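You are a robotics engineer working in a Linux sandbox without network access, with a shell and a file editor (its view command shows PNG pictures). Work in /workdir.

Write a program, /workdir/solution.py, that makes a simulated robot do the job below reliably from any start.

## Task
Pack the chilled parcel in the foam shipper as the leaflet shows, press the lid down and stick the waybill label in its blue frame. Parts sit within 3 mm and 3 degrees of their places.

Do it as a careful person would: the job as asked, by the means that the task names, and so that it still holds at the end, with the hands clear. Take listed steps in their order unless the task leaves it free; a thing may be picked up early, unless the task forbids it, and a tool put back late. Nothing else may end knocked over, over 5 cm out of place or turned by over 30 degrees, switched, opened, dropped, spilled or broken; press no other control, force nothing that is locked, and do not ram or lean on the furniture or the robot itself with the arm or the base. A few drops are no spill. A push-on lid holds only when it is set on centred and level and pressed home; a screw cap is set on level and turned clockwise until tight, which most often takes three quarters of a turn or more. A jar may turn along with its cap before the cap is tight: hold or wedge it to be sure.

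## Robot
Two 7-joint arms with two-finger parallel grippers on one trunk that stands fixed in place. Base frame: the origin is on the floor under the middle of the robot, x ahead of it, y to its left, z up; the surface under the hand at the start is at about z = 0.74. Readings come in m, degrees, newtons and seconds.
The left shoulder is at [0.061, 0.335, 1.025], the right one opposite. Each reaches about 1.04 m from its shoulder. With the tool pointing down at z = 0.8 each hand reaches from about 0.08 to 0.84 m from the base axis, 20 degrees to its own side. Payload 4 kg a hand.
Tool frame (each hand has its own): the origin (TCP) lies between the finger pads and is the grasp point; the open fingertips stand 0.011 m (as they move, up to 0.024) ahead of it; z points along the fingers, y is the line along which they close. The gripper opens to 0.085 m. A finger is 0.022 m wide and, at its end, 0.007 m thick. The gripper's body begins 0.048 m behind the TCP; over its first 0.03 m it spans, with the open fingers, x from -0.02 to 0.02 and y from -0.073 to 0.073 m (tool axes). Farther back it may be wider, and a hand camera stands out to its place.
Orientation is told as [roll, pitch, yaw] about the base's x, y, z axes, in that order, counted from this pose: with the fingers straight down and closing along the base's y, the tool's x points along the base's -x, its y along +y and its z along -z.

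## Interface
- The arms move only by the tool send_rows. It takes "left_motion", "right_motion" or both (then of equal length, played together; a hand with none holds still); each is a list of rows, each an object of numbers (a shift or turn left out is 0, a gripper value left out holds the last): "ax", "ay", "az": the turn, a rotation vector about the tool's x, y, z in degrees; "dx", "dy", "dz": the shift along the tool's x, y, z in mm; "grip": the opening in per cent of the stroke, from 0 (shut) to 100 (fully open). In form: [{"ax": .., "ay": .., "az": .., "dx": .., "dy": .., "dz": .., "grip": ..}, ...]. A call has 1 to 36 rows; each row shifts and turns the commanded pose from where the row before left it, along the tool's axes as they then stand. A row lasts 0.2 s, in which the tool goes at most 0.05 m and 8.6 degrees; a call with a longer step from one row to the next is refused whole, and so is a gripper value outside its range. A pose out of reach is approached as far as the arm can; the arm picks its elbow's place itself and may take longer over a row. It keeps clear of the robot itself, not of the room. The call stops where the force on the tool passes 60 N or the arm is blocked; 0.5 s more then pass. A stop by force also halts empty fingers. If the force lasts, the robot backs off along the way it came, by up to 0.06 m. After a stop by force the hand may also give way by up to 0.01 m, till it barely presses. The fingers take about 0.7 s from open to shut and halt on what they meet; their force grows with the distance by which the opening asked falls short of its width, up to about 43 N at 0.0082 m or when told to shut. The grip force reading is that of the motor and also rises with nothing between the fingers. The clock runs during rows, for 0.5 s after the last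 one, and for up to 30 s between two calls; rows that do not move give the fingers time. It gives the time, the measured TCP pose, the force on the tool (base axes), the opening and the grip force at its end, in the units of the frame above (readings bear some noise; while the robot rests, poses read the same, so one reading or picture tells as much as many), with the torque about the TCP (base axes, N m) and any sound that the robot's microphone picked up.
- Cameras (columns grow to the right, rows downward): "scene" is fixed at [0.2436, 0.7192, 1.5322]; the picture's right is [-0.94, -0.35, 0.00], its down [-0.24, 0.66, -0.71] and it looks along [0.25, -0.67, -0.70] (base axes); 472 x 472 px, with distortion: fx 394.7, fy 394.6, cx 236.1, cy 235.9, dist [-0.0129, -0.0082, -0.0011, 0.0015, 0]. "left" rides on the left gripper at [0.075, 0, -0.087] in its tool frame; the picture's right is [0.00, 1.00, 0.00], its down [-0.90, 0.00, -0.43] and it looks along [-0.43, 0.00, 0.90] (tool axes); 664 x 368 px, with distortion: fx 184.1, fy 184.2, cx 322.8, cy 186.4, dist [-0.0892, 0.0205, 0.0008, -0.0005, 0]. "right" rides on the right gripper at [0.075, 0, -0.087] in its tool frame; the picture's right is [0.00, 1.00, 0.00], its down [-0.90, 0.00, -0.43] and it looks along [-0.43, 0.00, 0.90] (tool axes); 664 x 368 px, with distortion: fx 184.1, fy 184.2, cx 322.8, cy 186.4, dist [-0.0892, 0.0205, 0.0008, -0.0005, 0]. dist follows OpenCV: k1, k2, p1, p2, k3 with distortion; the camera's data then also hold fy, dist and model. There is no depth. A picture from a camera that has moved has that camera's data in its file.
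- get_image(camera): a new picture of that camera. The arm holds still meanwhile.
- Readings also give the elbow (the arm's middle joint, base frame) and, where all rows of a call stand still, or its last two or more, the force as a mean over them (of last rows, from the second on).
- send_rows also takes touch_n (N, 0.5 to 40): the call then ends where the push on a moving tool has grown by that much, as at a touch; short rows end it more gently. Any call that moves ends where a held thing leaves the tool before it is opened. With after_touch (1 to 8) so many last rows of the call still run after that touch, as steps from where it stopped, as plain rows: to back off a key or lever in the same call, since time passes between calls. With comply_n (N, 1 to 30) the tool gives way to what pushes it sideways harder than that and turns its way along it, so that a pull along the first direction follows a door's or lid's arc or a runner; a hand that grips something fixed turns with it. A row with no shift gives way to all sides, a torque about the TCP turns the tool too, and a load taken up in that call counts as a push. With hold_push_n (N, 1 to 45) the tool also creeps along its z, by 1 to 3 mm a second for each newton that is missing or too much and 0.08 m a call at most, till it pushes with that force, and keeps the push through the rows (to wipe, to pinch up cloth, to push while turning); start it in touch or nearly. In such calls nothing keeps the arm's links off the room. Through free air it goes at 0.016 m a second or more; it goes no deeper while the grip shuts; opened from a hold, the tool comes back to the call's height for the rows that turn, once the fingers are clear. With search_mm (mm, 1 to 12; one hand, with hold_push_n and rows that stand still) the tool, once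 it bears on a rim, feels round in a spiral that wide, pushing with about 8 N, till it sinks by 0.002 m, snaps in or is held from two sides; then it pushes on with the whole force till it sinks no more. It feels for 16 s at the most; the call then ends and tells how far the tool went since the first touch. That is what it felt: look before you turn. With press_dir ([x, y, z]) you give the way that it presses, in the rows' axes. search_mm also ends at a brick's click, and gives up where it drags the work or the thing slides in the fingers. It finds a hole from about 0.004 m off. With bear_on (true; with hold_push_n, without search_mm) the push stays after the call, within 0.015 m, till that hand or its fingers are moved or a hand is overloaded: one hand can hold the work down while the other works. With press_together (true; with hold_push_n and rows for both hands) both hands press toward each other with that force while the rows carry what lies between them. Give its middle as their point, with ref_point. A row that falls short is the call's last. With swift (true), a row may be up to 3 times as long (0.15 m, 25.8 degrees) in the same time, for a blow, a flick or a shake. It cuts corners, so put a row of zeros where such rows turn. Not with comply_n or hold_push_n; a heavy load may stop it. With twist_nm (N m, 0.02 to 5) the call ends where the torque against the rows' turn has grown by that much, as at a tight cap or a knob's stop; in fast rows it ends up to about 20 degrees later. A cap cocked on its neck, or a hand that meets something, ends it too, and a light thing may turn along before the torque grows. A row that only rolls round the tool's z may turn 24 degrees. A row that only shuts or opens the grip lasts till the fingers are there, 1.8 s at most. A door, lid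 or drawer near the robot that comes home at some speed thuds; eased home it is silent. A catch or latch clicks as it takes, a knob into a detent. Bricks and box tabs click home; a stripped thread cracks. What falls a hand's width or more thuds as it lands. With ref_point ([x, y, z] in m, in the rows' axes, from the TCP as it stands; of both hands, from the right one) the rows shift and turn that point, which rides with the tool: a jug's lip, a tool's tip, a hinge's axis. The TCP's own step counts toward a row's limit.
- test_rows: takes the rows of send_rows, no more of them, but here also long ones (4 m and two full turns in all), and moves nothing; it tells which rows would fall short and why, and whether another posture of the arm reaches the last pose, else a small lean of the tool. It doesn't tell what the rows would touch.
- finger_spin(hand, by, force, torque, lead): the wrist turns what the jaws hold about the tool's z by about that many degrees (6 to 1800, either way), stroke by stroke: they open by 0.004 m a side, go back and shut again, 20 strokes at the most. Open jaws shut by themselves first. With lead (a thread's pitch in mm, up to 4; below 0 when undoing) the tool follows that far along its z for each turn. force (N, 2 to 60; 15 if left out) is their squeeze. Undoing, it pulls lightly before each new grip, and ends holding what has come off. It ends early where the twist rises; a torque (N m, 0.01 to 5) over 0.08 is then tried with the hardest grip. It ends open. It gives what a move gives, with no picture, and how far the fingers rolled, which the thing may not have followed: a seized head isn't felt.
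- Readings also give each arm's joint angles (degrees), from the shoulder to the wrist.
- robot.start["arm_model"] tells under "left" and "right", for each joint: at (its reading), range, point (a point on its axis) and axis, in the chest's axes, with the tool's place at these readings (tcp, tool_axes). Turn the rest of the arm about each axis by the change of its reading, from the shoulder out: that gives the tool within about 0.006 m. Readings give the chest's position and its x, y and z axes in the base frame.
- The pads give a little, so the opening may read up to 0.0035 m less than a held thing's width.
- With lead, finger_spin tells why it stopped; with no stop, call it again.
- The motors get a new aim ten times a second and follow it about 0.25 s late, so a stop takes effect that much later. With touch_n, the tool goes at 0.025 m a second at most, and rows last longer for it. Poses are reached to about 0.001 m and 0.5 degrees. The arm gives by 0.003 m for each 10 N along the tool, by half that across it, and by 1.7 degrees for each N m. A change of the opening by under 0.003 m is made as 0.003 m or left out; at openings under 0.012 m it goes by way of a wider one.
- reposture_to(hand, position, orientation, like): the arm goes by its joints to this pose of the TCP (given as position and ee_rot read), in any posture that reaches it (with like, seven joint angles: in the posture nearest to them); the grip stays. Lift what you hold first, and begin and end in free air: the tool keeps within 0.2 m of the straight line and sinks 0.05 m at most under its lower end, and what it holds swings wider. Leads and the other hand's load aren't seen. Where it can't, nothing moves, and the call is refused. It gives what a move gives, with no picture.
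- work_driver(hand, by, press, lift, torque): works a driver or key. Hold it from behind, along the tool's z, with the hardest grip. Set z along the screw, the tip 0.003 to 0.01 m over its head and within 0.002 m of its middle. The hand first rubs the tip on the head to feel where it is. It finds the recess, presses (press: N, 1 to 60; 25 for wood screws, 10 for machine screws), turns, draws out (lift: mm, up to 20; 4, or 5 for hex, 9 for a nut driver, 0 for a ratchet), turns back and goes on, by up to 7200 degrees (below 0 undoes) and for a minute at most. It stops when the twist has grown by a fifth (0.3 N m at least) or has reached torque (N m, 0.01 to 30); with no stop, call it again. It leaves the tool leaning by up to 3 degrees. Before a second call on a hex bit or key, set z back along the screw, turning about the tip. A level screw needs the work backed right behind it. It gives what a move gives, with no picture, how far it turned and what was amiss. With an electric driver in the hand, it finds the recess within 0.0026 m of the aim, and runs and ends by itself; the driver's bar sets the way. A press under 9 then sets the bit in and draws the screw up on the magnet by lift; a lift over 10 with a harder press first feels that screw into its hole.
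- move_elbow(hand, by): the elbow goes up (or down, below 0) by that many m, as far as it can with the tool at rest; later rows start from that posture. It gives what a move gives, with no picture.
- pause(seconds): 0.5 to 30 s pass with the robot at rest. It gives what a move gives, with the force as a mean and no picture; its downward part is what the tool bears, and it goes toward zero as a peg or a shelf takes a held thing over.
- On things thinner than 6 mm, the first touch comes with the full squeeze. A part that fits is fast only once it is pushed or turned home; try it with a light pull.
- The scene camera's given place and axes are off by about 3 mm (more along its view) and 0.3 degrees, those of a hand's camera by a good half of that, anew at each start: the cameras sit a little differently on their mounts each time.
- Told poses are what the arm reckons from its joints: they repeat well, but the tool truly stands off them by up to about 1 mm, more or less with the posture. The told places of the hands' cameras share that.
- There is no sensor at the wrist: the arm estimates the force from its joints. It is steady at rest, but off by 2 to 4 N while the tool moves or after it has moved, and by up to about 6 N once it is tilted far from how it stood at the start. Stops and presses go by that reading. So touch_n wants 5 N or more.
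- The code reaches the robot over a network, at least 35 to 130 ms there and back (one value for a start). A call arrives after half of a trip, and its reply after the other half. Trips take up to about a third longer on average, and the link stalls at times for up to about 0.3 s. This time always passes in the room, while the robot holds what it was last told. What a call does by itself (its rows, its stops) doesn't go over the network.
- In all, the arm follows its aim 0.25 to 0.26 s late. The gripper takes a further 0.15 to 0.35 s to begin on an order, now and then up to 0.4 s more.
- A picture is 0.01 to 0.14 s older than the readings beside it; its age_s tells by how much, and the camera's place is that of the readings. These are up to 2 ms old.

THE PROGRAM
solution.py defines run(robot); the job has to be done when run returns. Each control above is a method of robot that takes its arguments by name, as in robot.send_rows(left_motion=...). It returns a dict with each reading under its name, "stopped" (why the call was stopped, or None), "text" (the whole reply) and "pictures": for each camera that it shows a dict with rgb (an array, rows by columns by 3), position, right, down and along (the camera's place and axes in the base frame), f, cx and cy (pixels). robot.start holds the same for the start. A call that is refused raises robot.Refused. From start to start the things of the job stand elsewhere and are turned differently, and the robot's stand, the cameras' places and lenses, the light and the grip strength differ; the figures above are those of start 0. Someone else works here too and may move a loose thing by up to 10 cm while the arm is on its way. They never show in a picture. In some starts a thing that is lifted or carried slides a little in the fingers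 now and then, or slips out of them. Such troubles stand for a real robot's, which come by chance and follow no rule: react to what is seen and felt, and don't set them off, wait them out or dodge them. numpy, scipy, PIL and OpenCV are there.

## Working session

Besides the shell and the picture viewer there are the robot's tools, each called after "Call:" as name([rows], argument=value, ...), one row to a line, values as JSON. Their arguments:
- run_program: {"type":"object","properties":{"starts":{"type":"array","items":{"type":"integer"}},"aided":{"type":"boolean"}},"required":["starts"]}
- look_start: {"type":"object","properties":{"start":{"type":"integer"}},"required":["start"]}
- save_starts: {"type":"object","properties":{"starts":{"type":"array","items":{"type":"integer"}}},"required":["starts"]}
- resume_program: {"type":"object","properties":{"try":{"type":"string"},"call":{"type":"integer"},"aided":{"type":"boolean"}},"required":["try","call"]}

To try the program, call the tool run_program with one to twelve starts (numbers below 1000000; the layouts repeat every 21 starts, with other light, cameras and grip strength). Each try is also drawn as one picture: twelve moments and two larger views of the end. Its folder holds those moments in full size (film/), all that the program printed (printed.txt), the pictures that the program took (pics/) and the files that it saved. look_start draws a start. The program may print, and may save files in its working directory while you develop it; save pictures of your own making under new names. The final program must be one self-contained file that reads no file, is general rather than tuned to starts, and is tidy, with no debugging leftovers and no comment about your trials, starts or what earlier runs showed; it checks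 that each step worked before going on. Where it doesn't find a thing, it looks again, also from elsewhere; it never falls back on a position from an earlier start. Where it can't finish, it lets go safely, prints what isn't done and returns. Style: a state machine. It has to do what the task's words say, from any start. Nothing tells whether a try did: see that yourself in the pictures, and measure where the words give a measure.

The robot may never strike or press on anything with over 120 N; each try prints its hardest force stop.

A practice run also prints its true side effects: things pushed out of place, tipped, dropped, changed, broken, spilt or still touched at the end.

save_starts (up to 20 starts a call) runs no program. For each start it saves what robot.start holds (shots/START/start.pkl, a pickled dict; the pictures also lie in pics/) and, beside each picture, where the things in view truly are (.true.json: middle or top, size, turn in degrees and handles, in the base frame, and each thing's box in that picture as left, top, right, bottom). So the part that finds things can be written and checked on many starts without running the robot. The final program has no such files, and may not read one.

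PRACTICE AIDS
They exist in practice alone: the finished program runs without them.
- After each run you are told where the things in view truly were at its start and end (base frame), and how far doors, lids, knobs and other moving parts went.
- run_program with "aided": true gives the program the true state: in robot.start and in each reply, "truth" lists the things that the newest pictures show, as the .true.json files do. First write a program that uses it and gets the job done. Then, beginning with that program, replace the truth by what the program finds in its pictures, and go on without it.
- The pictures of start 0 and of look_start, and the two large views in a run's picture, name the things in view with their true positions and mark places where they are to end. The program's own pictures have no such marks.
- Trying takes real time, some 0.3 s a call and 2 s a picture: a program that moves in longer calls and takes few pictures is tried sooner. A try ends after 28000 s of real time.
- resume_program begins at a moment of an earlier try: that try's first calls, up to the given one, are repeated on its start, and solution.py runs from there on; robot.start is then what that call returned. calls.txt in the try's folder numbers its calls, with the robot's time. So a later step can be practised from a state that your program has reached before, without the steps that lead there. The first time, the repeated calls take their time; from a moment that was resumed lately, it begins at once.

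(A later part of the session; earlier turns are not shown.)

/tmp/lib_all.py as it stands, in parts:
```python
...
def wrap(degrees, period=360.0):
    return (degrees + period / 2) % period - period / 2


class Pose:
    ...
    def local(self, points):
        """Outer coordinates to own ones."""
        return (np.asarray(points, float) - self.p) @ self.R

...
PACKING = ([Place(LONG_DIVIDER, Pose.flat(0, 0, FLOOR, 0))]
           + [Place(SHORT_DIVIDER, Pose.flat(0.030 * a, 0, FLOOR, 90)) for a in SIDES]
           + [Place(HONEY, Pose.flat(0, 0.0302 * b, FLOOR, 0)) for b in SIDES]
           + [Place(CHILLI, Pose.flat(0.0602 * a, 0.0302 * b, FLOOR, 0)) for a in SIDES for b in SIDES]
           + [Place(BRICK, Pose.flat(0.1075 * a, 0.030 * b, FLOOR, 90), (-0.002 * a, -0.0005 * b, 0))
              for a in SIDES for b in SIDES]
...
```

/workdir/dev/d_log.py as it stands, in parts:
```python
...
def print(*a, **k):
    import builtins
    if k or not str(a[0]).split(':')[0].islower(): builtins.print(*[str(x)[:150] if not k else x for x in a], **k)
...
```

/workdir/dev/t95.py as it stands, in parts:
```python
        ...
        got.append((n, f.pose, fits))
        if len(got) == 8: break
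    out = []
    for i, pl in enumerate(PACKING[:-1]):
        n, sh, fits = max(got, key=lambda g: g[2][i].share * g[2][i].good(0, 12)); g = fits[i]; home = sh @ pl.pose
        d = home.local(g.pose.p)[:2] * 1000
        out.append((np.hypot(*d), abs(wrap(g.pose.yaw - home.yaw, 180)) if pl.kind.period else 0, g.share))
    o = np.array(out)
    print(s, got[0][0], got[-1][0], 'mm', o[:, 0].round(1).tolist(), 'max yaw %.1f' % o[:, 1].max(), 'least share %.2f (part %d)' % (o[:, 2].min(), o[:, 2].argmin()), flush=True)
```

Call:
run_program(starts=[155,156,157,158,159,160,161,165,169,500,7001,31337], aided=false)

```text
start 155: the program ran to its end; ended at 614 s after 396 calls; force stops 0; side effects: none; picture: runs/111_start155/film.png
truly, at the start (base frame, m): foam shipper middle [0.396, -0.175, 0.771], turned -155.0 degrees; long divider middle [0.763, -0.17, 0.767], turned -90.0 degrees; short divider middle [0.725, -0.17, 0.767], turned -90.0 degrees; short divider middle [0.687, -0.17, 0.767], turned -90.0 degrees; chilli sauce bottle middle [0.652, -0.31, 0.779], turned 106.0 degrees; honey bottle middle [0.629, -0.234, 0.779], turned 3.0 degrees; chilli sauce bottle middle [0.623, -0.573, 0.779], turned 5.0 degrees; chilli sauce bottle middle [0.275, -0.512, 0.779], turned -51.0 degrees; honey bottle middle [0.479, -0.366, 0.779], turned 171.0 degrees; chilli sauce bottle middle [0.558, -0.474, 0.779], turned -10.0 degrees; ice brick middle [0.526, 0.278, 0.774], turned 143.0 degrees; ice brick middle [0.311, 0.149, 0.774], turned 74.0 degrees; ice brick middle [0.706, 0.259, 0.774], turned -171.0 degrees; ice brick middle [0.582, 0.198, 0.774], turned -81.0 degrees; foam lid middle [0.608, 0.068, 0.777], turned -4.0 degrees; waybill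 label middle [0.705, -0.433, 0.815], turned -122.0 degrees
truly, at the end (base frame, m): foam shipper middle [0.399, -0.174, 0.771], turned -155.0 degrees; foam lid middle [0.399, -0.173, 0.831], turned -156.0 degrees; waybill label middle [0.399, -0.172, 0.85], turned 115.0 degrees; code plate middle [0.475, 0.47, 0.763], turned -90.0 degrees; post cap middle [0.355, 0.439, 0.747], turned -90.0 degrees; post cap middle [0.355, 0.495, 0.747], turned -90.0 degrees; code plate middle [0.475, 0.574, 0.763], turned -90.0 degrees; post cap middle [0.355, 0.551, 0.747], turned -90.0 degrees; shelf divider middle [0.59, 0.442, 0.768], turned -90.0 degrees; shelf divider middle [0.59, 0.482, 0.768], turned -90.0 degrees; shelf divider middle [0.59, 0.522, 0.768], turned -90.0 degrees; shelf divider middle [0.59, 0.562, 0.768], turned -90.0 degrees; shelf divider middle [0.59, 0.602, 0.768], turned -90.0 degrees; print head middle [0.555, -0.7, 0.765], turned -90.0 degrees; platen roller middle [0.494, -0.72, 0.755], turned -90.0 degrees; label feeder middle [0.72, -0.443, 0.777], turned -122.0 degrees
The parcel is packed, shut and labelled.

start 156: the program ran to its end; ended at 700 s after 458 calls; force stops 0; side effects: none; picture: runs/111_start156/film.png
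truly, at the start (base frame, m): foam shipper middle [0.397, -0.002, 0.771], turned 4.0 degrees; long divider middle [0.763, -0.02, 0.767], turned -90.0 degrees; short divider middle [0.725, -0.02, 0.767], turned -90.0 degrees; short divider middle [0.687, -0.02, 0.767], turned -90.0 degrees; chilli sauce bottle middle [0.34, -0.158, 0.779], turned 86.0 degrees; honey bottle middle [0.607, -0.15, 0.779], turned -146.0 degrees; chilli sauce bottle middle [0.609, -0.4, 0.779], turned -125.0 degrees; chilli sauce bottle middle [0.46, -0.381, 0.779], turned -177.0 degrees; honey bottle middle [0.512, -0.234, 0.779], turned 153.0 degrees; chilli sauce bottle middle [0.459, -0.143, 0.779], turned -68.0 degrees; ice brick middle [0.385, 0.226, 0.774], turned 61.0 degrees; ice brick middle [0.713, 0.382, 0.774], turned -1.0 degrees; ice brick middle [0.646, 0.362, 0.774], turned -121.0 degrees; ice brick middle [0.848, 0.337, 0.774], turned -26.0 degrees; foam lid middle [0.603, 0.227, 0.777], turned -8.0 degrees; waybill label middle [0.731, -0.292, 0.815], turned -89.0 degrees
truly, at the end (base frame, m): foam shipper middle [0.4, 0.0, 0.771], turned 4.0 degrees; foam lid middle [0.4, 0.001, 0.831], turned 4.0 degrees; waybill label middle [0.401, 0.001, 0.85], turned 94.0 degrees; platen roller middle [0.495, -0.57, 0.755], turned -90.0 degrees; print head middle [0.555, -0.55, 0.765], turned -90.0 degrees; post cap middle [0.355, 0.589, 0.747], turned -90.0 degrees; shelf divider middle [0.59, 0.592, 0.768], turned -90.0 degrees; post cap middle [0.355, 0.645, 0.747], turned -90.0 degrees; roll cover middle [0.66, -0.545, 0.785], turned -90.0 degrees; label feeder middle [0.749, -0.292, 0.777], turned -89.0 degrees
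carry: the right arm was stopped on its way
carry: the left arm was stopped on its way
The parcel is packed, shut and labelled.

start 157: the program ran to its end; ended at 631 s after 411 calls; force stops 0; side effects: none; picture: runs/111_start157/film.png
truly, at the start (base frame, m): foam shipper middle [0.421, -0.077, 0.771], turned 6.0 degrees; long divider middle [0.763, -0.07, 0.767], turned -90.0 degrees; short divider middle [0.725, -0.07, 0.767], turned -90.0 degrees; short divider middle [0.687, -0.07, 0.767], turned -90.0 degrees; chilli sauce bottle middle [0.604, -0.312, 0.779], turned 128.0 degrees; honey bottle middle [0.357, -0.409, 0.779], turned 121.0 degrees; chilli sauce bottle middle [0.427, -0.305, 0.779], turned 159.0 degrees; chilli sauce bottle middle [0.733, -0.433, 0.779], turned 6.0 degrees; honey bottle middle [0.553, -0.475, 0.779], turned -26.0 degrees; chilli sauce bottle middle [0.623, -0.088, 0.779], turned 74.0 degrees; ice brick middle [0.731, 0.309, 0.774], turned -114.0 degrees; ice brick middle [0.405, 0.085, 0.774], turned -119.0 degrees; ice brick middle [0.884, 0.272, 0.774], turned -55.0 degrees; ice brick middle [0.542, 0.303, 0.774], turned -142.0 degrees; foam lid middle [0.622, 0.157, 0.777], turned 4.0 degrees; waybill label middle [0.74, -0.308, 0.815], turned -92.0 degrees
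truly, at the end (base frame, m): foam shipper middle [0.424, -0.076, 0.771], turned 7.0 degrees; foam lid middle [0.425, -0.076, 0.831], turned 7.0 degrees; waybill label middle [0.427, -0.077, 0.85], turned 97.0 degrees; code plate middle [0.475, 0.57, 0.763], turned -90.0 degrees; post cap middle [0.355, 0.539, 0.747], turned -90.0 degrees; post cap middle [0.355, 0.595, 0.747], turned -90.0 degrees; shelf divider middle [0.59, 0.542, 0.768], turned -90.0 degrees; print head middle [0.555, -0.6, 0.765], turned -90.0 degrees; platen roller middle [0.495, -0.62, 0.755], turned -90.0 degrees; shelf divider middle [0.59, 0.582, 0.768], turned -90.0 degrees; post cap middle [0.355, 0.651, 0.747], turned -90.0 degrees; code plate middle [0.475, 0.674, 0.763], turned -90.0 degrees; shelf divider middle [0.59, 0.622, 0.768], turned -90.0 degrees; roll cover middle [0.66, -0.595, 0.785], turned -90.0 degrees; shelf divider middle [0.59, 0.662, 0.768], turned -90.0 degrees; shelf divider middle [0.59, 0.702, 0.768], turned -90.0 degrees
The parcel is packed, shut and labelled.

start 158: the program ran to its end; ended at 607 s after 410 calls; force stops 0; side effects: none; picture: runs/111_start158/film.png
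truly, at the start (base frame, m): foam shipper middle [0.581, -0.056, 0.771], turned -87.0 degrees; long divider middle [0.763, -0.07, 0.767], turned -90.0 degrees; short divider middle [0.725, -0.07, 0.767], turned -90.0 degrees; short divider middle [0.687, -0.07, 0.767], turned -90.0 degrees; chilli sauce bottle middle [0.449, -0.336, 0.779], turned 9.0 degrees; honey bottle middle [0.386, -0.065, 0.779], turned 14.0 degrees; chilli sauce bottle middle [0.618, -0.266, 0.779], turned -134.0 degrees; chilli sauce bottle middle [0.558, -0.406, 0.779], turned 14.0 degrees; honey bottle middle [0.471, -0.467, 0.779], turned 118.0 degrees; chilli sauce bottle middle [0.371, -0.156, 0.779], turned 121.0 degrees; ice brick middle [0.428, 0.215, 0.774], turned 25.0 degrees; ice brick middle [0.703, 0.355, 0.774], turned 165.0 degrees; ice brick middle [0.454, 0.335, 0.774], turned 35.0 degrees; ice brick middle [0.589, 0.305, 0.774], turned -77.0 degrees; foam lid middle [0.636, 0.184, 0.777], turned -1.0 degrees; waybill label middle [0.768, -0.368, 0.815], turned -66.0 degrees
truly, at the end (base frame, m): foam shipper middle [0.587, -0.053, 0.771], turned -87.0 degrees; foam lid middle [0.587, -0.052, 0.831], turned -87.0 degrees; waybill label middle [0.587, -0.053, 0.85], turned 3.0 degrees; code plate middle [0.475, 0.57, 0.763], turned -90.0 degrees; post cap middle [0.355, 0.539, 0.747], turned -90.0 degrees; post cap middle [0.355, 0.595, 0.747], turned -90.0 degrees; shelf divider middle [0.59, 0.542, 0.768], turned -90.0 degrees; print head middle [0.555, -0.6, 0.765], turned -90.0 degrees; platen roller middle [0.495, -0.62, 0.755], turned -90.0 degrees; shelf divider middle [0.59, 0.582, 0.768], turned -90.0 degrees; post cap middle [0.355, 0.651, 0.747],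 turned -90.0 degrees; code plate middle [0.475, 0.674, 0.763], turned -90.0 degrees; shelf divider middle [0.59, 0.622, 0.768], turned -90.0 degrees; roll cover middle [0.66, -0.595, 0.785], turned -90.0 degrees; shelf divider middle [0.59, 0.662, 0.768], turned -90.0 degrees
carry: the right arm was stopped on its way
The parcel is packed, shut and labelled.

start 159: the program ran to its end; ended at 636 s after 409 calls; force stops 0; side effects: none; picture: runs/111_start159/film.png
truly, at the start (base frame, m): foam shipper middle [0.504, 0.023, 0.771], turned -13.0 degrees; long divider middle [0.763, 0.03, 0.767], turned -90.0 degrees; short divider middle [0.725, 0.03, 0.767], turned -90.0 degrees; short divider middle [0.687, 0.03, 0.767], turned -90.0 degrees; chilli sauce bottle middle [0.487, -0.174, 0.779], turned 53.0 degrees; honey bottle middle [0.639, -0.15, 0.779], turned -58.0 degrees; chilli sauce bottle middle [0.615, -0.244, 0.779], turned -16.0 degrees; chilli sauce bottle middle [0.56, -0.376, 0.779], turned -68.0 degrees; honey bottle middle [0.361, -0.192, 0.779], turned -28.0 degrees; chilli sauce bottle middle [0.53, -0.289, 0.779], turned 61.0 degrees; ice brick middle [0.444, 0.28, 0.774], turned -101.0 degrees; ice brick middle [0.617, 0.42, 0.774], turned 168.0 degrees; ice brick middle [0.318, 0.375, 0.774], turned 149.0 degrees; ice brick middle [0.472, 0.212, 0.774], turned 53.0 degrees; foam lid middle [0.791, 0.478, 0.777], turned 81.0 degrees; waybill label middle [0.785, -0.251, 0.815], turned -105.0 degrees
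truly, at the end (base frame, m): foam shipper middle [0.508, 0.025, 0.771], turned -12.0 degrees; foam lid middle [0.509, 0.025, 0.831], turned -12.0 degrees; waybill label middle [0.507, 0.026, 0.85], turned -102.0 degrees; platen roller middle [0.494, -0.52, 0.755], turned -90.0 degrees; print head middle [0.555, -0.5, 0.765], turned -90.0 degrees; roll cover middle [0.66, -0.495, 0.785], turned -90.0 degrees; post cap middle [0.355, 0.639, 0.747], turned -90.0 degrees; code plate middle [0.475, 0.67, 0.763], turned -90.0 degrees; shelf divider middle [0.59, 0.642, 0.768], turned -90.0 degrees; shelf divider middle [0.59, 0.682, 0.768], turned -90.0 degrees; shelf divider middle [0.59, 0.722, 0.768], turned -90.0 degrees; printer body middle [0.605, -0.723, 0.775], turned -90.0 degrees; shelf divider middle [0.59, 0.762, 0.768], turned -90.0 degrees
carry: the right arm was stopped on its way
The parcel is packed, shut and labelled.

start 160: the program ran to its end; ended at 646 s after 411 calls; force stops 0; side effects: none; picture: runs/111_start160/film.png
truly, at the start (base frame, m): foam shipper middle [0.579, -0.067, 0.771], turned 85.0 degrees; long divider middle [0.763, -0.07, 0.767], turned -90.0 degrees; short divider middle [0.725, -0.07, 0.767], turned -90.0 degrees; short divider middle [0.687, -0.07, 0.767], turned -90.0 degrees; chilli sauce bottle middle [0.427, -0.178, 0.779], turned 118.0 degrees; honey bottle middle [0.295, -0.296, 0.779], turned 106.0 degrees; chilli sauce bottle middle [0.524, -0.349, 0.779], turned 13.0 degrees; chilli sauce bottle middle [0.603, -0.365, 0.779], turned 15.0 degrees; honey bottle middle [0.375, -0.505, 0.779], turned -151.0 degrees; chilli sauce bottle middle [0.619, -0.274, 0.779], turned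 -178.0 degrees; ice brick middle [0.759, 0.308, 0.774], turned -58.0 degrees; ice brick middle [0.87, 0.249, 0.774], turned 100.0 degrees; ice brick middle [0.683, 0.326, 0.774], turned -80.0 degrees; ice brick middle [0.596, 0.335, 0.774], turned -22.0 degrees; foam lid middle [0.573, 0.197, 0.777], turned 1.0 degrees; waybill label middle [0.723, -0.392, 0.815], turned -91.0 degrees
truly, at the end (base frame, m): foam shipper middle [0.583, -0.064, 0.771], turned 85.0 degrees; foam lid middle [0.584, -0.064, 0.831], turned -95.0 degrees; waybill label middle [0.582, -0.064, 0.85], turned -5.0 degrees; post cap middle [0.355, 0.539, 0.747], turned -90.0 degrees; post cap middle [0.355, 0.595, 0.747], turned -90.0 degrees; print head middle [0.555, -0.6, 0.765], turned -90.0 degrees; platen roller middle [0.495, -0.62, 0.755], turned -90.0 degrees; roll cover middle [0.66, -0.595, 0.785], turned -90.0 degrees; label feeder middle [0.741, -0.392, 0.777], turned -91.0 degrees
The parcel is packed, shut and labelled.

start 161: the program ran to its end; ended at 594 s after 390 calls; force stops 0; side effects: none; picture: runs/111_start161/film.png
truly, at the start (base frame, m): foam shipper middle [0.505, -0.103, 0.771], turned -91.0 degrees; long divider middle [0.813, -0.12, 0.767], turned -90.0 degrees; short divider middle [0.775, -0.12, 0.767], turned -90.0 degrees; short divider middle [0.737, -0.12, 0.767], turned -90.0 degrees; chilli sauce bottle middle [0.398, -0.418, 0.779], turned -79.0 degrees; honey bottle middle [0.625, -0.316, 0.779], turned -178.0 degrees; chilli sauce bottle middle [0.674, -0.22, 0.779], turned 89.0 degrees; chilli sauce bottle middle [0.831, -0.525, 0.779], turned -141.0 degrees; honey bottle middle [0.654, -0.414, 0.779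], turned -18.0 degrees; chilli sauce bottle middle [0.416, -0.31, 0.779], turned 7.0 degrees; ice brick middle [0.526, 0.354, 0.774], turned -40.0 degrees; ice brick middle [0.742, 0.287, 0.774], turned -109.0 degrees; ice brick middle [0.491, 0.219, 0.774], turned -132.0 degrees; ice brick middle [0.614, 0.292, 0.774], turned 164.0 degrees; foam lid middle [0.688, 0.155, 0.777], turned 1.0 degrees; waybill label middle [0.768, -0.39, 0.815], turned -90.0 degrees
truly, at the end (base frame, m): foam shipper middle [0.51, -0.103, 0.771], turned -91.0 degrees; foam lid middle [0.51, -0.103, 0.831], turned -91.0 degrees; waybill label middle [0.51, -0.102, 0.85], turned -1.0 degrees; post cap middle [0.405, 0.489, 0.747], turned -90.0 degrees; code plate middle [0.525, 0.52, 0.763], turned -90.0 degrees; post cap middle [0.405, 0.545, 0.747], turned -90.0 degrees; shelf divider middle [0.64, 0.492, 0.768], turned -90.0 degrees; shelf divider middle [0.64, 0.532, 0.768], turned -90.0 degrees; platen roller middle [0.545, -0.67, 0.755], turned -90.0 degrees; print head middle [0.605, -0.65, 0.765], turned -90.0 degrees; roll cover middle [0.71, -0.645, 0.785], turned -90.0 degrees; label feeder middle [0.786, -0.39, 0.777], turned -90.0 degrees
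The parcel is packed, shut and labelled.

start 165: the program ran to its end; ended at 611 s after 387 calls; force stops 0; side effects: none; picture: runs/111_start165/film.png
truly, at the start (base frame, m): foam shipper middle [0.477, -0.037, 0.771], turned -171.0 degrees; long divider middle [0.763, -0.07, 0.767], turned -90.0 degrees; short divider middle [0.725, -0.07, 0.767], turned -90.0 degrees; short divider middle [0.687, -0.07, 0.767], turned -90.0 degrees; chilli sauce bottle middle [0.321, -0.244, 0.779], turned -73.0 degrees; honey bottle middle [0.62, -0.342, 0.779], turned 125.0 degrees; chilli sauce bottle middle [0.796, -0.45, 0.779], turned -147.0 degrees; chilli sauce bottle middle [0.366, -0.37, 0.779], turned 87.0 degrees; honey bottle middle [0.368, -0.467, 0.779], turned 117.0 degrees; chilli sauce bottle middle [0.488, -0.245, 0.779], turned -69.0 degrees; ice brick middle [0.737, 0.284, 0.774], turned 39.0 degrees; ice brick middle [0.616, 0.326, 0.774], turned -35.0 degrees; ice brick middle [0.408, 0.351, 0.774], turned -7.0 degrees; ice brick middle [0.678, 0.369, 0.774], turned -27.0 degrees; foam lid middle [0.53, 0.175, 0.777], turned -8.0 degrees; waybill label middle [0.758, -0.33, 0.815], turned -77.0 degrees
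truly, at the end (base frame, m): foam shipper middle [0.479, -0.036, 0.771], turned -171.0 degrees; foam lid middle [0.479, -0.036, 0.831], turned 9.0 degrees; waybill label middle [0.479, -0.037, 0.85], turned -81.0 degrees; code plate middle [0.475, 0.57, 0.763], turned -90.0 degrees; post cap middle [0.355, 0.539, 0.747], turned -90.0 degrees; post cap middle [0.355, 0.595, 0.747], turned -90.0 degrees; shelf divider middle [0.59, 0.542, 0.768], turned -90.0 degrees; print head middle [0.555, -0.6, 0.765], turned -90.0 degrees; platen roller middle [0.495, -0.62, 0.755], turned -90.0 degrees; shelf divider middle [0.59, 0.582, 0.768], turned -90.0 degrees; post cap middle [0.355, 0.651, 0.747], turned -90.0 degrees; shelf divider middle [0.59, 0.622, 0.768], turned -90.0 degrees; roll cover middle [0.66, -0.595, 0.785], turned -90.0 degrees; label feeder middle [0.776, -0.326, 0.777], turned -77.0 degrees
The parcel is packed, shut and labelled.

start 169: the program ran to its end; ended at 642 s after 426 calls; force stops 0; side effects: none; picture: runs/111_start169/film.png
truly, at the start (base frame, m): foam shipper middle [0.441, -0.019, 0.771], turned 179.0 degrees; long divider middle [0.763, 0.03, 0.767], turned -90.0 degrees; short divider middle [0.725, 0.03, 0.767], turned -90.0 degrees; short divider middle [0.687, 0.03, 0.767], turned -90.0 degrees; chilli sauce bottle middle [0.439, -0.174, 0.779], turned -140.0 degrees; honey bottle middle [0.658, -0.117, 0.779], turned -2.0 degrees; chilli sauce bottle middle [0.584, -0.163, 0.779], turned -13.0 degrees; chilli sauce bottle middle [0.767, -0.371, 0.779], turned -164.0 degrees; honey bottle middle [0.44, -0.34, 0.779], turned -113.0 degrees; chilli sauce bottle middle [0.528, -0.249, 0.779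], turned -150.0 degrees; ice brick middle [0.665, 0.395, 0.774], turned -122.0 degrees; ice brick middle [0.877, 0.392, 0.774], turned -53.0 degrees; ice brick middle [0.593, 0.279, 0.774], turned -31.0 degrees; ice brick middle [0.49, 0.157, 0.774], turned -156.0 degrees; foam lid middle [0.399, 0.346, 0.777], turned 25.0 degrees; waybill label middle [0.716, -0.232, 0.815], turned -94.0 degrees
truly, at the end (base frame, m): foam shipper middle [0.444, -0.017, 0.771], turned 179.0 degrees; foam lid middle [0.444, -0.016, 0.831], turned -1.0 degrees; waybill label middle [0.445, -0.017, 0.85], turned -91.0 degrees; platen roller middle [0.495, -0.52, 0.755], turned -90.0 degrees; print head middle [0.555, -0.5, 0.765], turned -90.0 degrees; roll cover middle [0.66, -0.495, 0.785], turned -90.0 degrees; post cap middle [0.355, 0.639, 0.747], turned -90.0 degrees; code plate middle [0.475, 0.67, 0.763], turned -90.0 degrees; shelf divider middle [0.59, 0.642, 0.768], turned -90.0 degrees; post cap middle [0.355, 0.695, 0.747], turned -90.0 degrees; shelf divider middle [0.59, 0.682, 0.768], turned -90.0 degrees; shelf divider middle [0.59, 0.722, 0.768], turned -90.0 degrees; post cap middle [0.355, 0.751, 0.747], turned -90.0 degrees; code plate middle [0.475, 0.774, 0.763], turned -90.0 degrees; printer body middle [0.605, -0.723, 0.775], turned -90.0 degrees
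press_label: the fingers found nothing firm to press
The parcel is packed, shut and labelled.

start 500: the program ran to its end; ended at 608 s after 388 calls; force stops 0; side effects: none; picture: runs/111_start500/film.png
truly, at the start (base frame, m): foam shipper middle [0.56, 0.039, 0.771], turned -90.0 degrees; long divider middle [0.763, 0.03, 0.767], turned -90.0 degrees; short divider middle [0.725, 0.03, 0.767], turned -90.0 degrees; short divider middle [0.687, 0.03, 0.767], turned -90.0 degrees; chilli sauce bottle middle [0.821, -0.355, 0.779], turned -18.0 degrees; honey bottle middle [0.491, -0.213, 0.779], turned -82.0 degrees; chilli sauce bottle middle [0.41, -0.132, 0.779], turned -147.0 degrees; chilli sauce bottle middle [0.366, -0.328, 0.779], turned -45.0 degrees; honey bottle middle [0.584, -0.179, 0.779], turned 76.0 degrees; chilli sauce bottle middle [0.602, -0.364, 0.779], turned 113.0 degrees; ice brick middle [0.371, 0.121, 0.774], turned 21.0 degrees; ice brick middle [0.617, 0.398, 0.774], turned 116.0 degrees; ice brick middle [0.82, 0.329, 0.774], turned 35.0 degrees; ice brick middle [0.428, 0.414, 0.774], turned 18.0 degrees; foam lid middle [0.62, 0.278, 0.777], turned 0.0 degrees; waybill label middle [0.736, -0.245, 0.815], turned -88.0 degrees
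truly, at the end (base frame, m): foam shipper middle [0.564, 0.04, 0.771], turned -90.0 degrees; foam lid middle [0.565, 0.041, 0.831], turned -90.0 degrees; waybill label middle [0.565, 0.04, 0.85], turned 0.0 degrees; platen roller middle [0.495, -0.52, 0.755], turned -90.0 degrees; print head middle [0.555, -0.5, 0.765], turned -90.0 degrees; roll cover middle [0.66, -0.495, 0.785], turned -90.0 degrees; post cap middle [0.355, 0.639, 0.747], turned -90.0 degrees; printer body middle [0.605, -0.723, 0.775], turned -90.0 degrees
The parcel is packed, shut and labelled.

start 7001: the program ran to its end; ended at 658 s after 399 calls; force stops 0; side effects: none; picture: runs/111_start7001/film.png
truly, at the start (base frame, m): foam shipper middle [0.396, -0.175, 0.771], turned -155.0 degrees; long divider middle [0.763, -0.17, 0.767], turned -90.0 degrees; short divider middle [0.725, -0.17, 0.767], turned -90.0 degrees; short divider middle [0.687, -0.17, 0.767], turned -90.0 degrees; chilli sauce bottle middle [0.652, -0.31, 0.779], turned 106.0 degrees; honey bottle middle [0.63, -0.233, 0.779], turned 3.0 degrees; chilli sauce bottle middle [0.623, -0.573, 0.779], turned 5.0 degrees; chilli sauce bottle middle [0.275, -0.511, 0.779], turned -51.0 degrees; honey bottle middle [0.479, -0.366, 0.779], turned 171.0 degrees; chilli sauce bottle middle [0.558, -0.473, 0.779], turned -10.0 degrees; ice brick middle [0.526, 0.278, 0.774], turned 143.0 degrees; ice brick middle [0.311, 0.149, 0.774], turned 74.0 degrees; ice brick middle [0.706, 0.259, 0.774], turned -171.0 degrees; ice brick middle [0.582, 0.198, 0.774], turned -81.0 degrees; foam lid middle [0.608, 0.068, 0.777], turned -4.0 degrees; waybill label middle [0.705, -0.433, 0.815], turned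 -122.0 degrees
truly, at the end (base frame, m): foam shipper middle [0.4, -0.174, 0.771], turned -155.0 degrees; foam lid middle [0.4, -0.174, 0.831], turned -155.0 degrees; waybill label middle [0.401, -0.174, 0.85], turned 115.0 degrees; code plate middle [0.475, 0.47, 0.763], turned -90.0 degrees; post cap middle [0.355, 0.439, 0.747], turned -90.0 degrees; post cap middle [0.355, 0.495, 0.747], turned -90.0 degrees; code plate middle [0.475, 0.574, 0.763], turned -90.0 degrees; post cap middle [0.355, 0.551, 0.747], turned -90.0 degrees; shelf divider middle [0.59, 0.442, 0.768], turned -90.0 degrees; shelf divider middle [0.59, 0.482, 0.768], turned -90.0 degrees; shelf divider middle [0.59, 0.522, 0.768], turned -90.0 degrees; shelf divider middle [0.59, 0.562, 0.768], turned -90.0 degrees; shelf divider middle [0.59, 0.602, 0.768], turned -90.0 degrees; print head middle [0.555, -0.7, 0.765], turned -90.0 degrees; platen roller middle [0.495, -0.72, 0.755], turned -90.0 degrees; label feeder middle [0.72, -0.443, 0.777], turned -122.0 degrees
The parcel is packed, shut and labelled.

start 31337: the program ran to its end; ended at 641 s after 415 calls; force stops 0; side effects: none; picture: runs/111_start31337/film.png
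truly, at the start (base frame, m): foam shipper middle [0.539, -0.027, 0.771], turned -95.0 degrees; long divider middle [0.763, -0.02, 0.767], turned -90.0 degrees; short divider middle [0.725, -0.02, 0.767], turned -90.0 degrees; short divider middle [0.687, -0.02, 0.767], turned -90.0 degrees; chilli sauce bottle middle [0.53, -0.254, 0.779], turned -171.0 degrees; honey bottle middle [0.381, -0.045, 0.779], turned 51.0 degrees; chilli sauce bottle middle [0.696, -0.179, 0.779], turned 72.0 degrees; chilli sauce bottle middle [0.419, -0.22, 0.779], turned 85.0 degrees; honey bottle middle [0.475, -0.345, 0.779], turned -64.0 degrees; chilli sauce bottle middle [0.572, -0.337, 0.779], turned 145.0 degrees; ice brick middle [0.566, 0.359, 0.774], turned -4.0 degrees; ice brick middle [0.518, 0.388, 0.774], turned 166.0 degrees; ice brick middle [0.797, 0.378, 0.774], turned -60.0 degrees; ice brick middle [0.663, 0.412, 0.774], turned -3.0 degrees; foam lid middle [0.594, 0.226, 0.777], turned 2.0 degrees; waybill label middle [0.711, -0.316, 0.815], turned -105.0 degrees
truly, at the end (base frame, m): foam shipper middle [0.543, -0.026, 0.771], turned -95.0 degrees; foam lid middle [0.543, -0.026, 0.831], turned -95.0 degrees; waybill label middle [0.543, -0.026, 0.85], turned -5.0 degrees; platen roller middle [0.495, -0.57, 0.755], turned -90.0 degrees; print head middle [0.555, -0.55, 0.765], turned -90.0 degrees; post cap middle [0.355, 0.589, 0.747], turned -90.0 degrees; code plate middle [0.475, 0.62, 0.763], turned -90.0 degrees; shelf divider middle [0.59, 0.592, 0.768], turned -90.0 degrees; roll cover middle [0.66, -0.545, 0.785], turned -90.0 degrees; shelf divider middle [0.59, 0.632, 0.768], turned -90.0 degrees; shelf divider middle [0.59, 0.672, 0.768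], turned -90.0 degrees; label feeder middle [0.728, -0.32, 0.777], turned -105.0 degrees
insert: the short divider doesn't go in
The parcel is packed, shut and labelled.
```

```bash
cd /workdir/dev; python3 - <<'E'
s = open('t95.py').read()
s = s.replace("if len(got) == 8: break", "if len(got) == 12: break")
i = s.index("    out = []")
s = s[:i] + '''    out = []
    for i, pl in enumerate(PACKING[:-1]):
        c = sorted(((fits[i].share, (sh @ pl.pose), fits[i].pose) for n, sh, fits in got if fits[i].seen >= 12), key=lambda c: -c[0])[:5]
        c = [x for x in c if x[0] > 0.7 * c[0][0]]
        d = np.median([h.local(p.p)[:2] for _, h, p in c], 0) * 1000
        out.append((np.hypot(*d), abs(np.median([wrap(p.yaw - h.yaw, 180) for _, h, p in c])) if pl.kind.period else 0, c[0][0]))
    o = np.array(out)
    print(s, got[0][0], 'mm', o[:, 0].round(1).tolist(), 'max yaw %.1f' % o[:, 1].max(), 'least share %.2f' % o[:, 2].min(), flush=True)
'''
open('t97.py', 'w').write(s)
E
A="155:0.396,-0.175,-155 156:0.397,-0.002,4 157:0.421,-0.077,6 158:0.581,-0.056,-87 159:0.504,0.023,-13 160:0.579,-0.067,85"
B="161:0.505,-0.103,-91 165:0.477,-0.037,-171 169:0.441,-0.019,179 500:0.56,0.039,-90 7001:0.396,-0.175,-155 31337:0.539,-0.027,-95"
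python3 t97.py 111 $A > /tmp/a.txt 2>&1 & sleep 2; python3 t97.py 111 $B > /tmp/b.txt 2>&1; wait; cat /tmp/a.txt /tmp/b.txt
echo "-- 109"; python3 t97.py 109 151:0.556,0.034,-90 147:0.571,-0.093,-91 171:0.484,0.077,4; python3 t57.py 111 $A $B
```

```text
155 308_left mm [0.2, 0.6, 0.3, 0.9, 1.1, 0.7, 1.0, 0.3, 0.8, 0.5, 0.5, 0.7, 1.2] max yaw 0.4 least share 0.73
156 375_left mm [0.4, 0.4, 1.1, 0.7, 1.3, 1.1, 1.2, 0.9, 0.8, 1.4, 2.9, 1.4, 0.7] max yaw 0.3 least share 0.56
157 330_left mm [0.6, 0.6, 0.7, 0.8, 0.7, 0.8, 0.9, 0.7, 0.2, 0.9, 2.1, 1.3, 1.4] max yaw 0.4 least share 0.77
158 329_left mm [0.3, 0.5, 0.7, 1.1, 1.4, 1.2, 1.4, 0.4, 1.3, 1.1, 1.4, 0.4, 0.9] max yaw 0.5 least share 0.66
159 338_left mm [1.1, 1.0, 1.1, 0.5, 0.6, 0.7, 1.1, 1.2, 0.5, 0.3, 0.7, 0.6, 0.9] max yaw 0.6 least share 0.84
160 325_left mm [0.6, 0.3, 0.7, 1.9, 1.1, 0.8, 0.4, 1.1, 0.4, 1.6, 1.2, 0.7, 1.1] max yaw 0.3 least share 0.75
161 318_left mm [0.1, 0.4, 0.7, 1.3, 0.9, 0.8, 0.5, 1.0, 0.5, 0.6, 0.9, 1.6, 1.3] max yaw 0.6 least share 0.80
165 304_left mm [0.6, 0.4, 0.9, 1.9, 1.8, 1.1, 0.4, 0.9, 0.6, 1.4, 0.3, 2.6, 0.8] max yaw 0.5 least share 0.56
169 326_left mm [0.7, 0.3, 0.7, 0.9, 0.5, 1.5, 0.6, 1.0, 0.4, 0.4, 0.4, 0.9, 1.1] max yaw 0.5 least share 0.80
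500 303_left mm [0.3, 0.3, 0.6, 0.8, 1.3, 1.4, 1.4, 1.2, 1.1, 1.4, 0.3, 2.7, 2.1] max yaw 0.6 least share 0.70
7001 317_left mm [0.2, 0.8, 1.6, 0.4, 1.2, 0.4, 0.6, 0.9, 1.2, 0.3, 0.5, 1.5, 1.2] max yaw 0.4 least share 0.70
31337 328_left mm [1.1, 1.6, 1.6, 0.2, 1.9, 1.0, 0.4, 0.9, 0.9, 0.4, 1.0, 2.5, 0.6] max yaw 0.4 least share 0.81
-- 109
151 363_left mm [0.4, 0.5, 1.3, 1.8, 0.8, 1.9, 0.5, 2.0, 2.5, 0.9, 0.2, 1.5, 1.3] max yaw 0.8 least share 0.56
147 338_left mm [0.3, 0.7, 0.7, 0.4, 0.7, 1.1, 1.0, 0.8, 0.5, 0.5, 0.5, 0.7, 0.1] max yaw 0.2 least share 0.66
171 331_left mm [0.9, 1.3, 1.0, 2.1, 1.3, 0.8, 1.1, 0.9, 0.6, 0.5, 2.3, 1.5, 0.5] max yaw 0.9 least share 0.83
```

View /workdir/v/open.png

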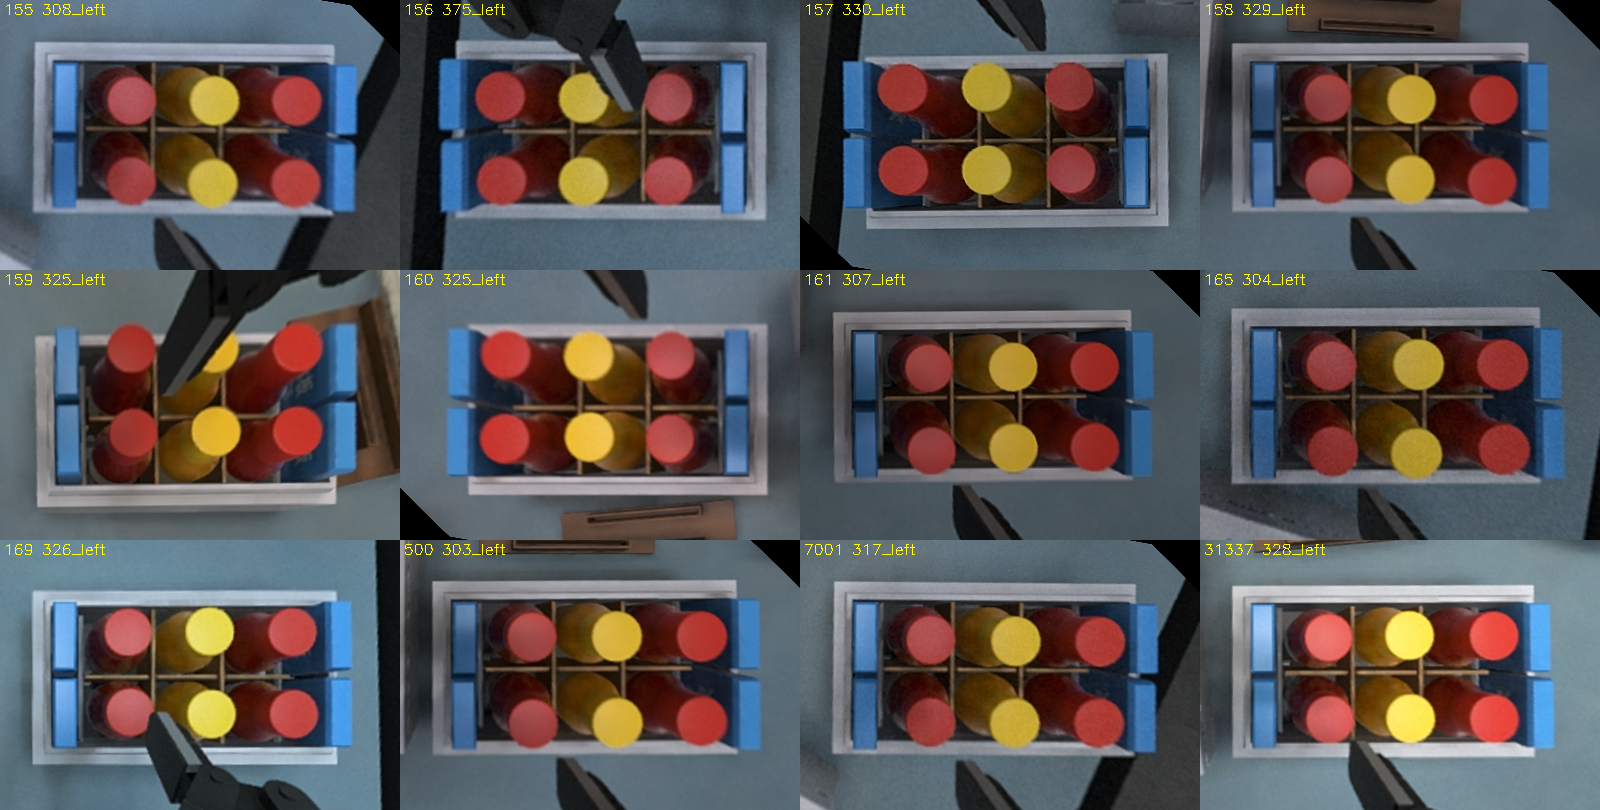

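View /workdir/v/shut.png

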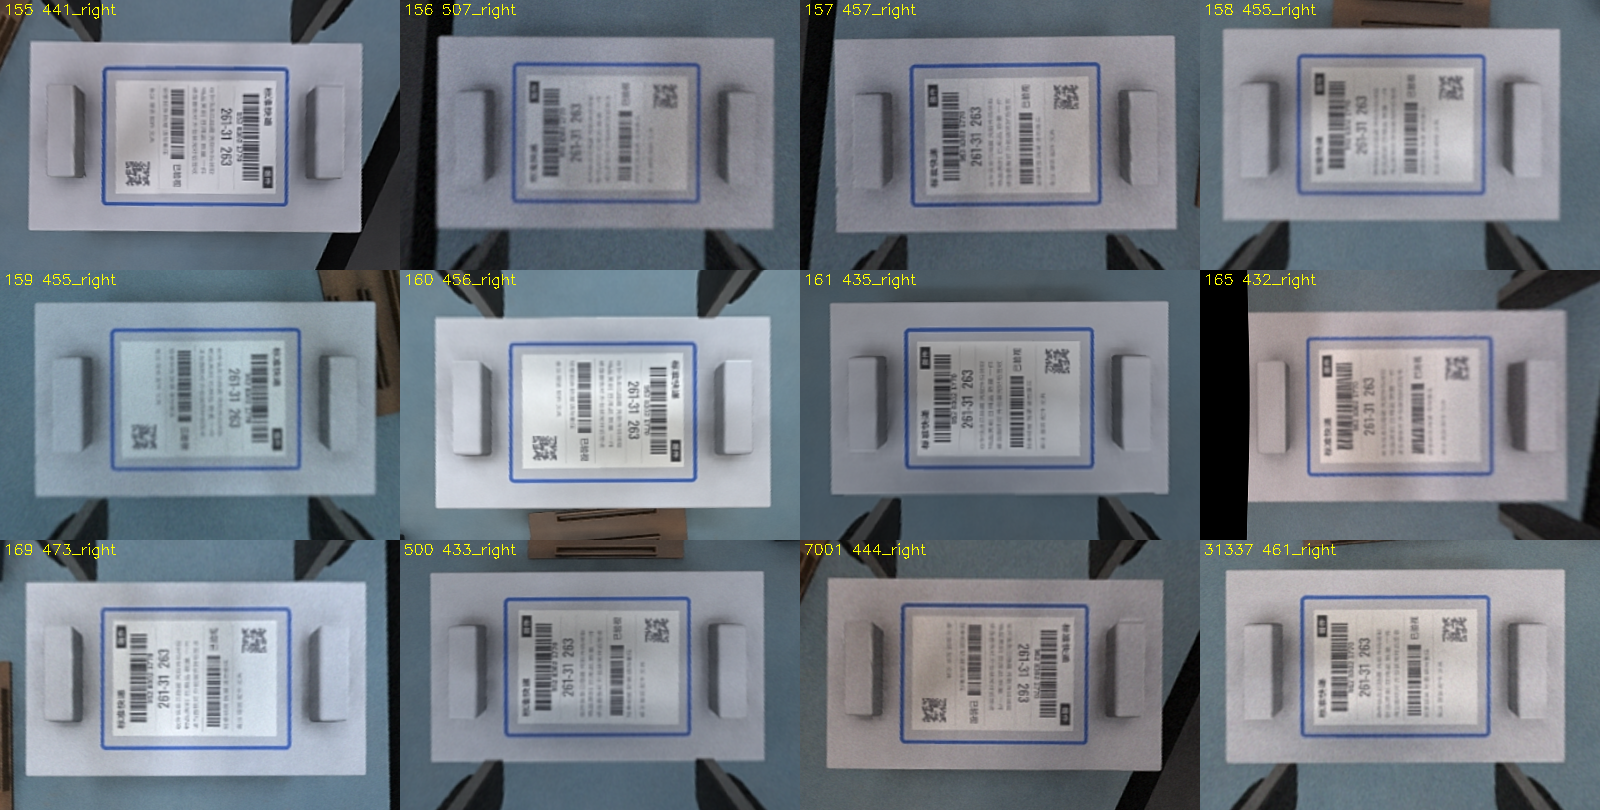

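```bash
cd /workdir; python3 - <<'E'
import glob, os, re, cv2, numpy as np
L = []
for run in ('109_start146', '109_start151', '109_start152', '109_start171', '111_start156', '111_start158', '111_start159'):
    calls = [l.split()[-1] for l in open(f'runs/{run}/calls.txt') if l[0].isdigit()]
    code = ''.join({'send_rows': 's', 'test_rows': 't', 'get_image': 'i'}.get(c, 'r') for c in calls)
    pics = [f for f in sorted(glob.glob(f'runs/{run}/pics/*.png')) if '/000_' not in f]
    n = 0
    for m in re.finditer(r'tsss(?:[tsr]*ts+i)(?:[tr]+s+i){2,}', code):
        k = code[:m.start()].count('i')
        if k < 12 or k > len(pics) - 14: continue
        n += 1; im = cv2.resize(cv2.imread(pics[k + 1]), (498, 276)); cv2.putText(im, run[9:] + ' ' + os.path.basename(pics[k + 1])[:-4], (3, 14), 0, 0.5, (0, 255, 255)); L.append(im)
    print(run, 'searches after a carry', n, 'printed', len(re.findall('^carry', open(f'runs/{run}/printed.txt').read(), re.M)))
while len(L) % 3: L.append(0 * L[0])
cv2.imwrite('v/seq.png', np.vstack([np.hstack(L[i:i + 3]) for i in range(0, len(L), 3)]))
E
cmp solution.py sol_v10.py && cmp solution.py runs/111_start500/solution.py && echo "final file = tested file"; python3 -m py_compile solution.py; head -18 solution.py; echo "long lines: $(awk 'length>120' solution.py | wc -l)"; grep -nE "open\(|pickle|truth|dlog|imwrite|/workdir|TODO|start [0-9]" solution.py
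```

```text
109_start146 searches after a carry 4 printed 5
109_start151 searches after a carry 1 printed 1
109_start152 searches after a carry 1 printed 1
109_start171 searches after a carry 1 printed 1
111_start156 searches after a carry 2 printed 2
111_start158 searches after a carry 1 printed 1
111_start159 searches after a carry 1 printed 1
final file = tested file
"""Pack the chilled parcel: dividers, bottles, ice bricks, lid and waybill label."""
import collections
import contextlib
import copy
import functools
import itertools
import operator

import cv2
import numpy as np
from scipy import ndimage, optimize, spatial
from scipy.spatial.transform import Rotation

UP = np.array([0.0, 0.0, 1.0])
HANDS, SIDES = ("left", "right"), (-1, 1)
first = operator.itemgetter(0)
# Sizes in metres. A thing's origin is the middle of its underside, its x its long level axis.
TABLE = 0.740
long lines: 0
```

View /workdir/v/seq.png

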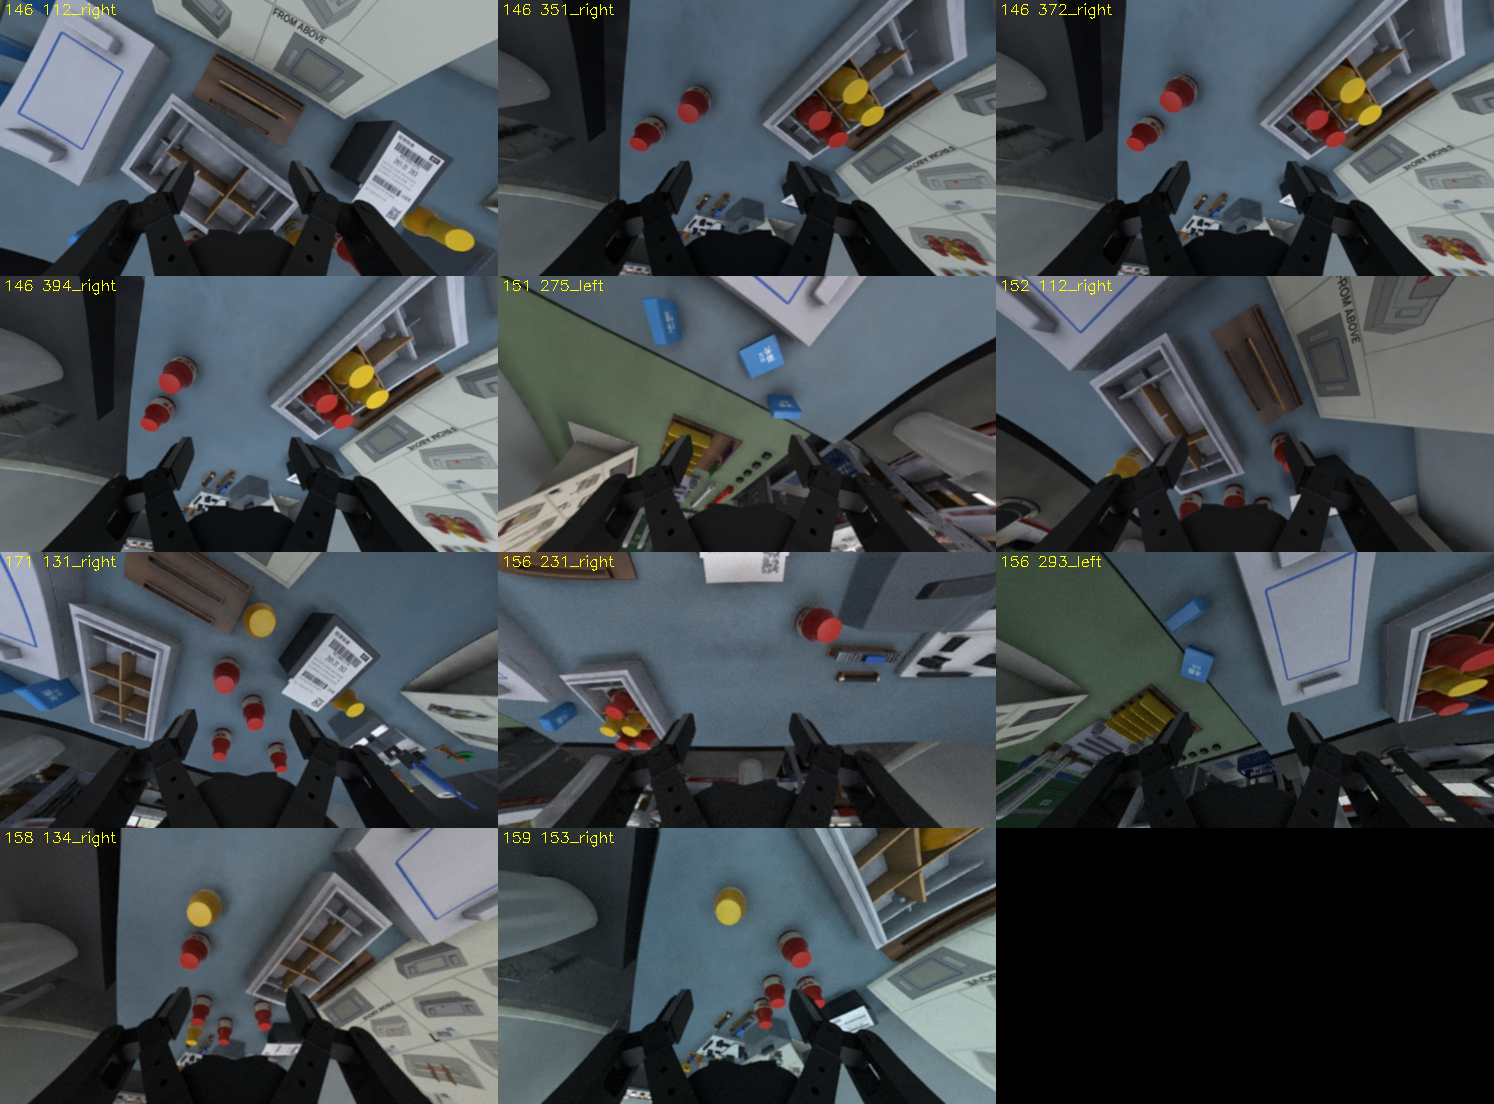

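```bash
cd /workdir && cmp solution.py sol_v10.py && echo identical && python3 -m py_compile solution.py && echo compiles && wc -l solution.py && grep -nE "open\(|pickle|truth|imwrite|\.save\(" solution.py | head
```

```text
identical
compiles
2489 solution.py
```

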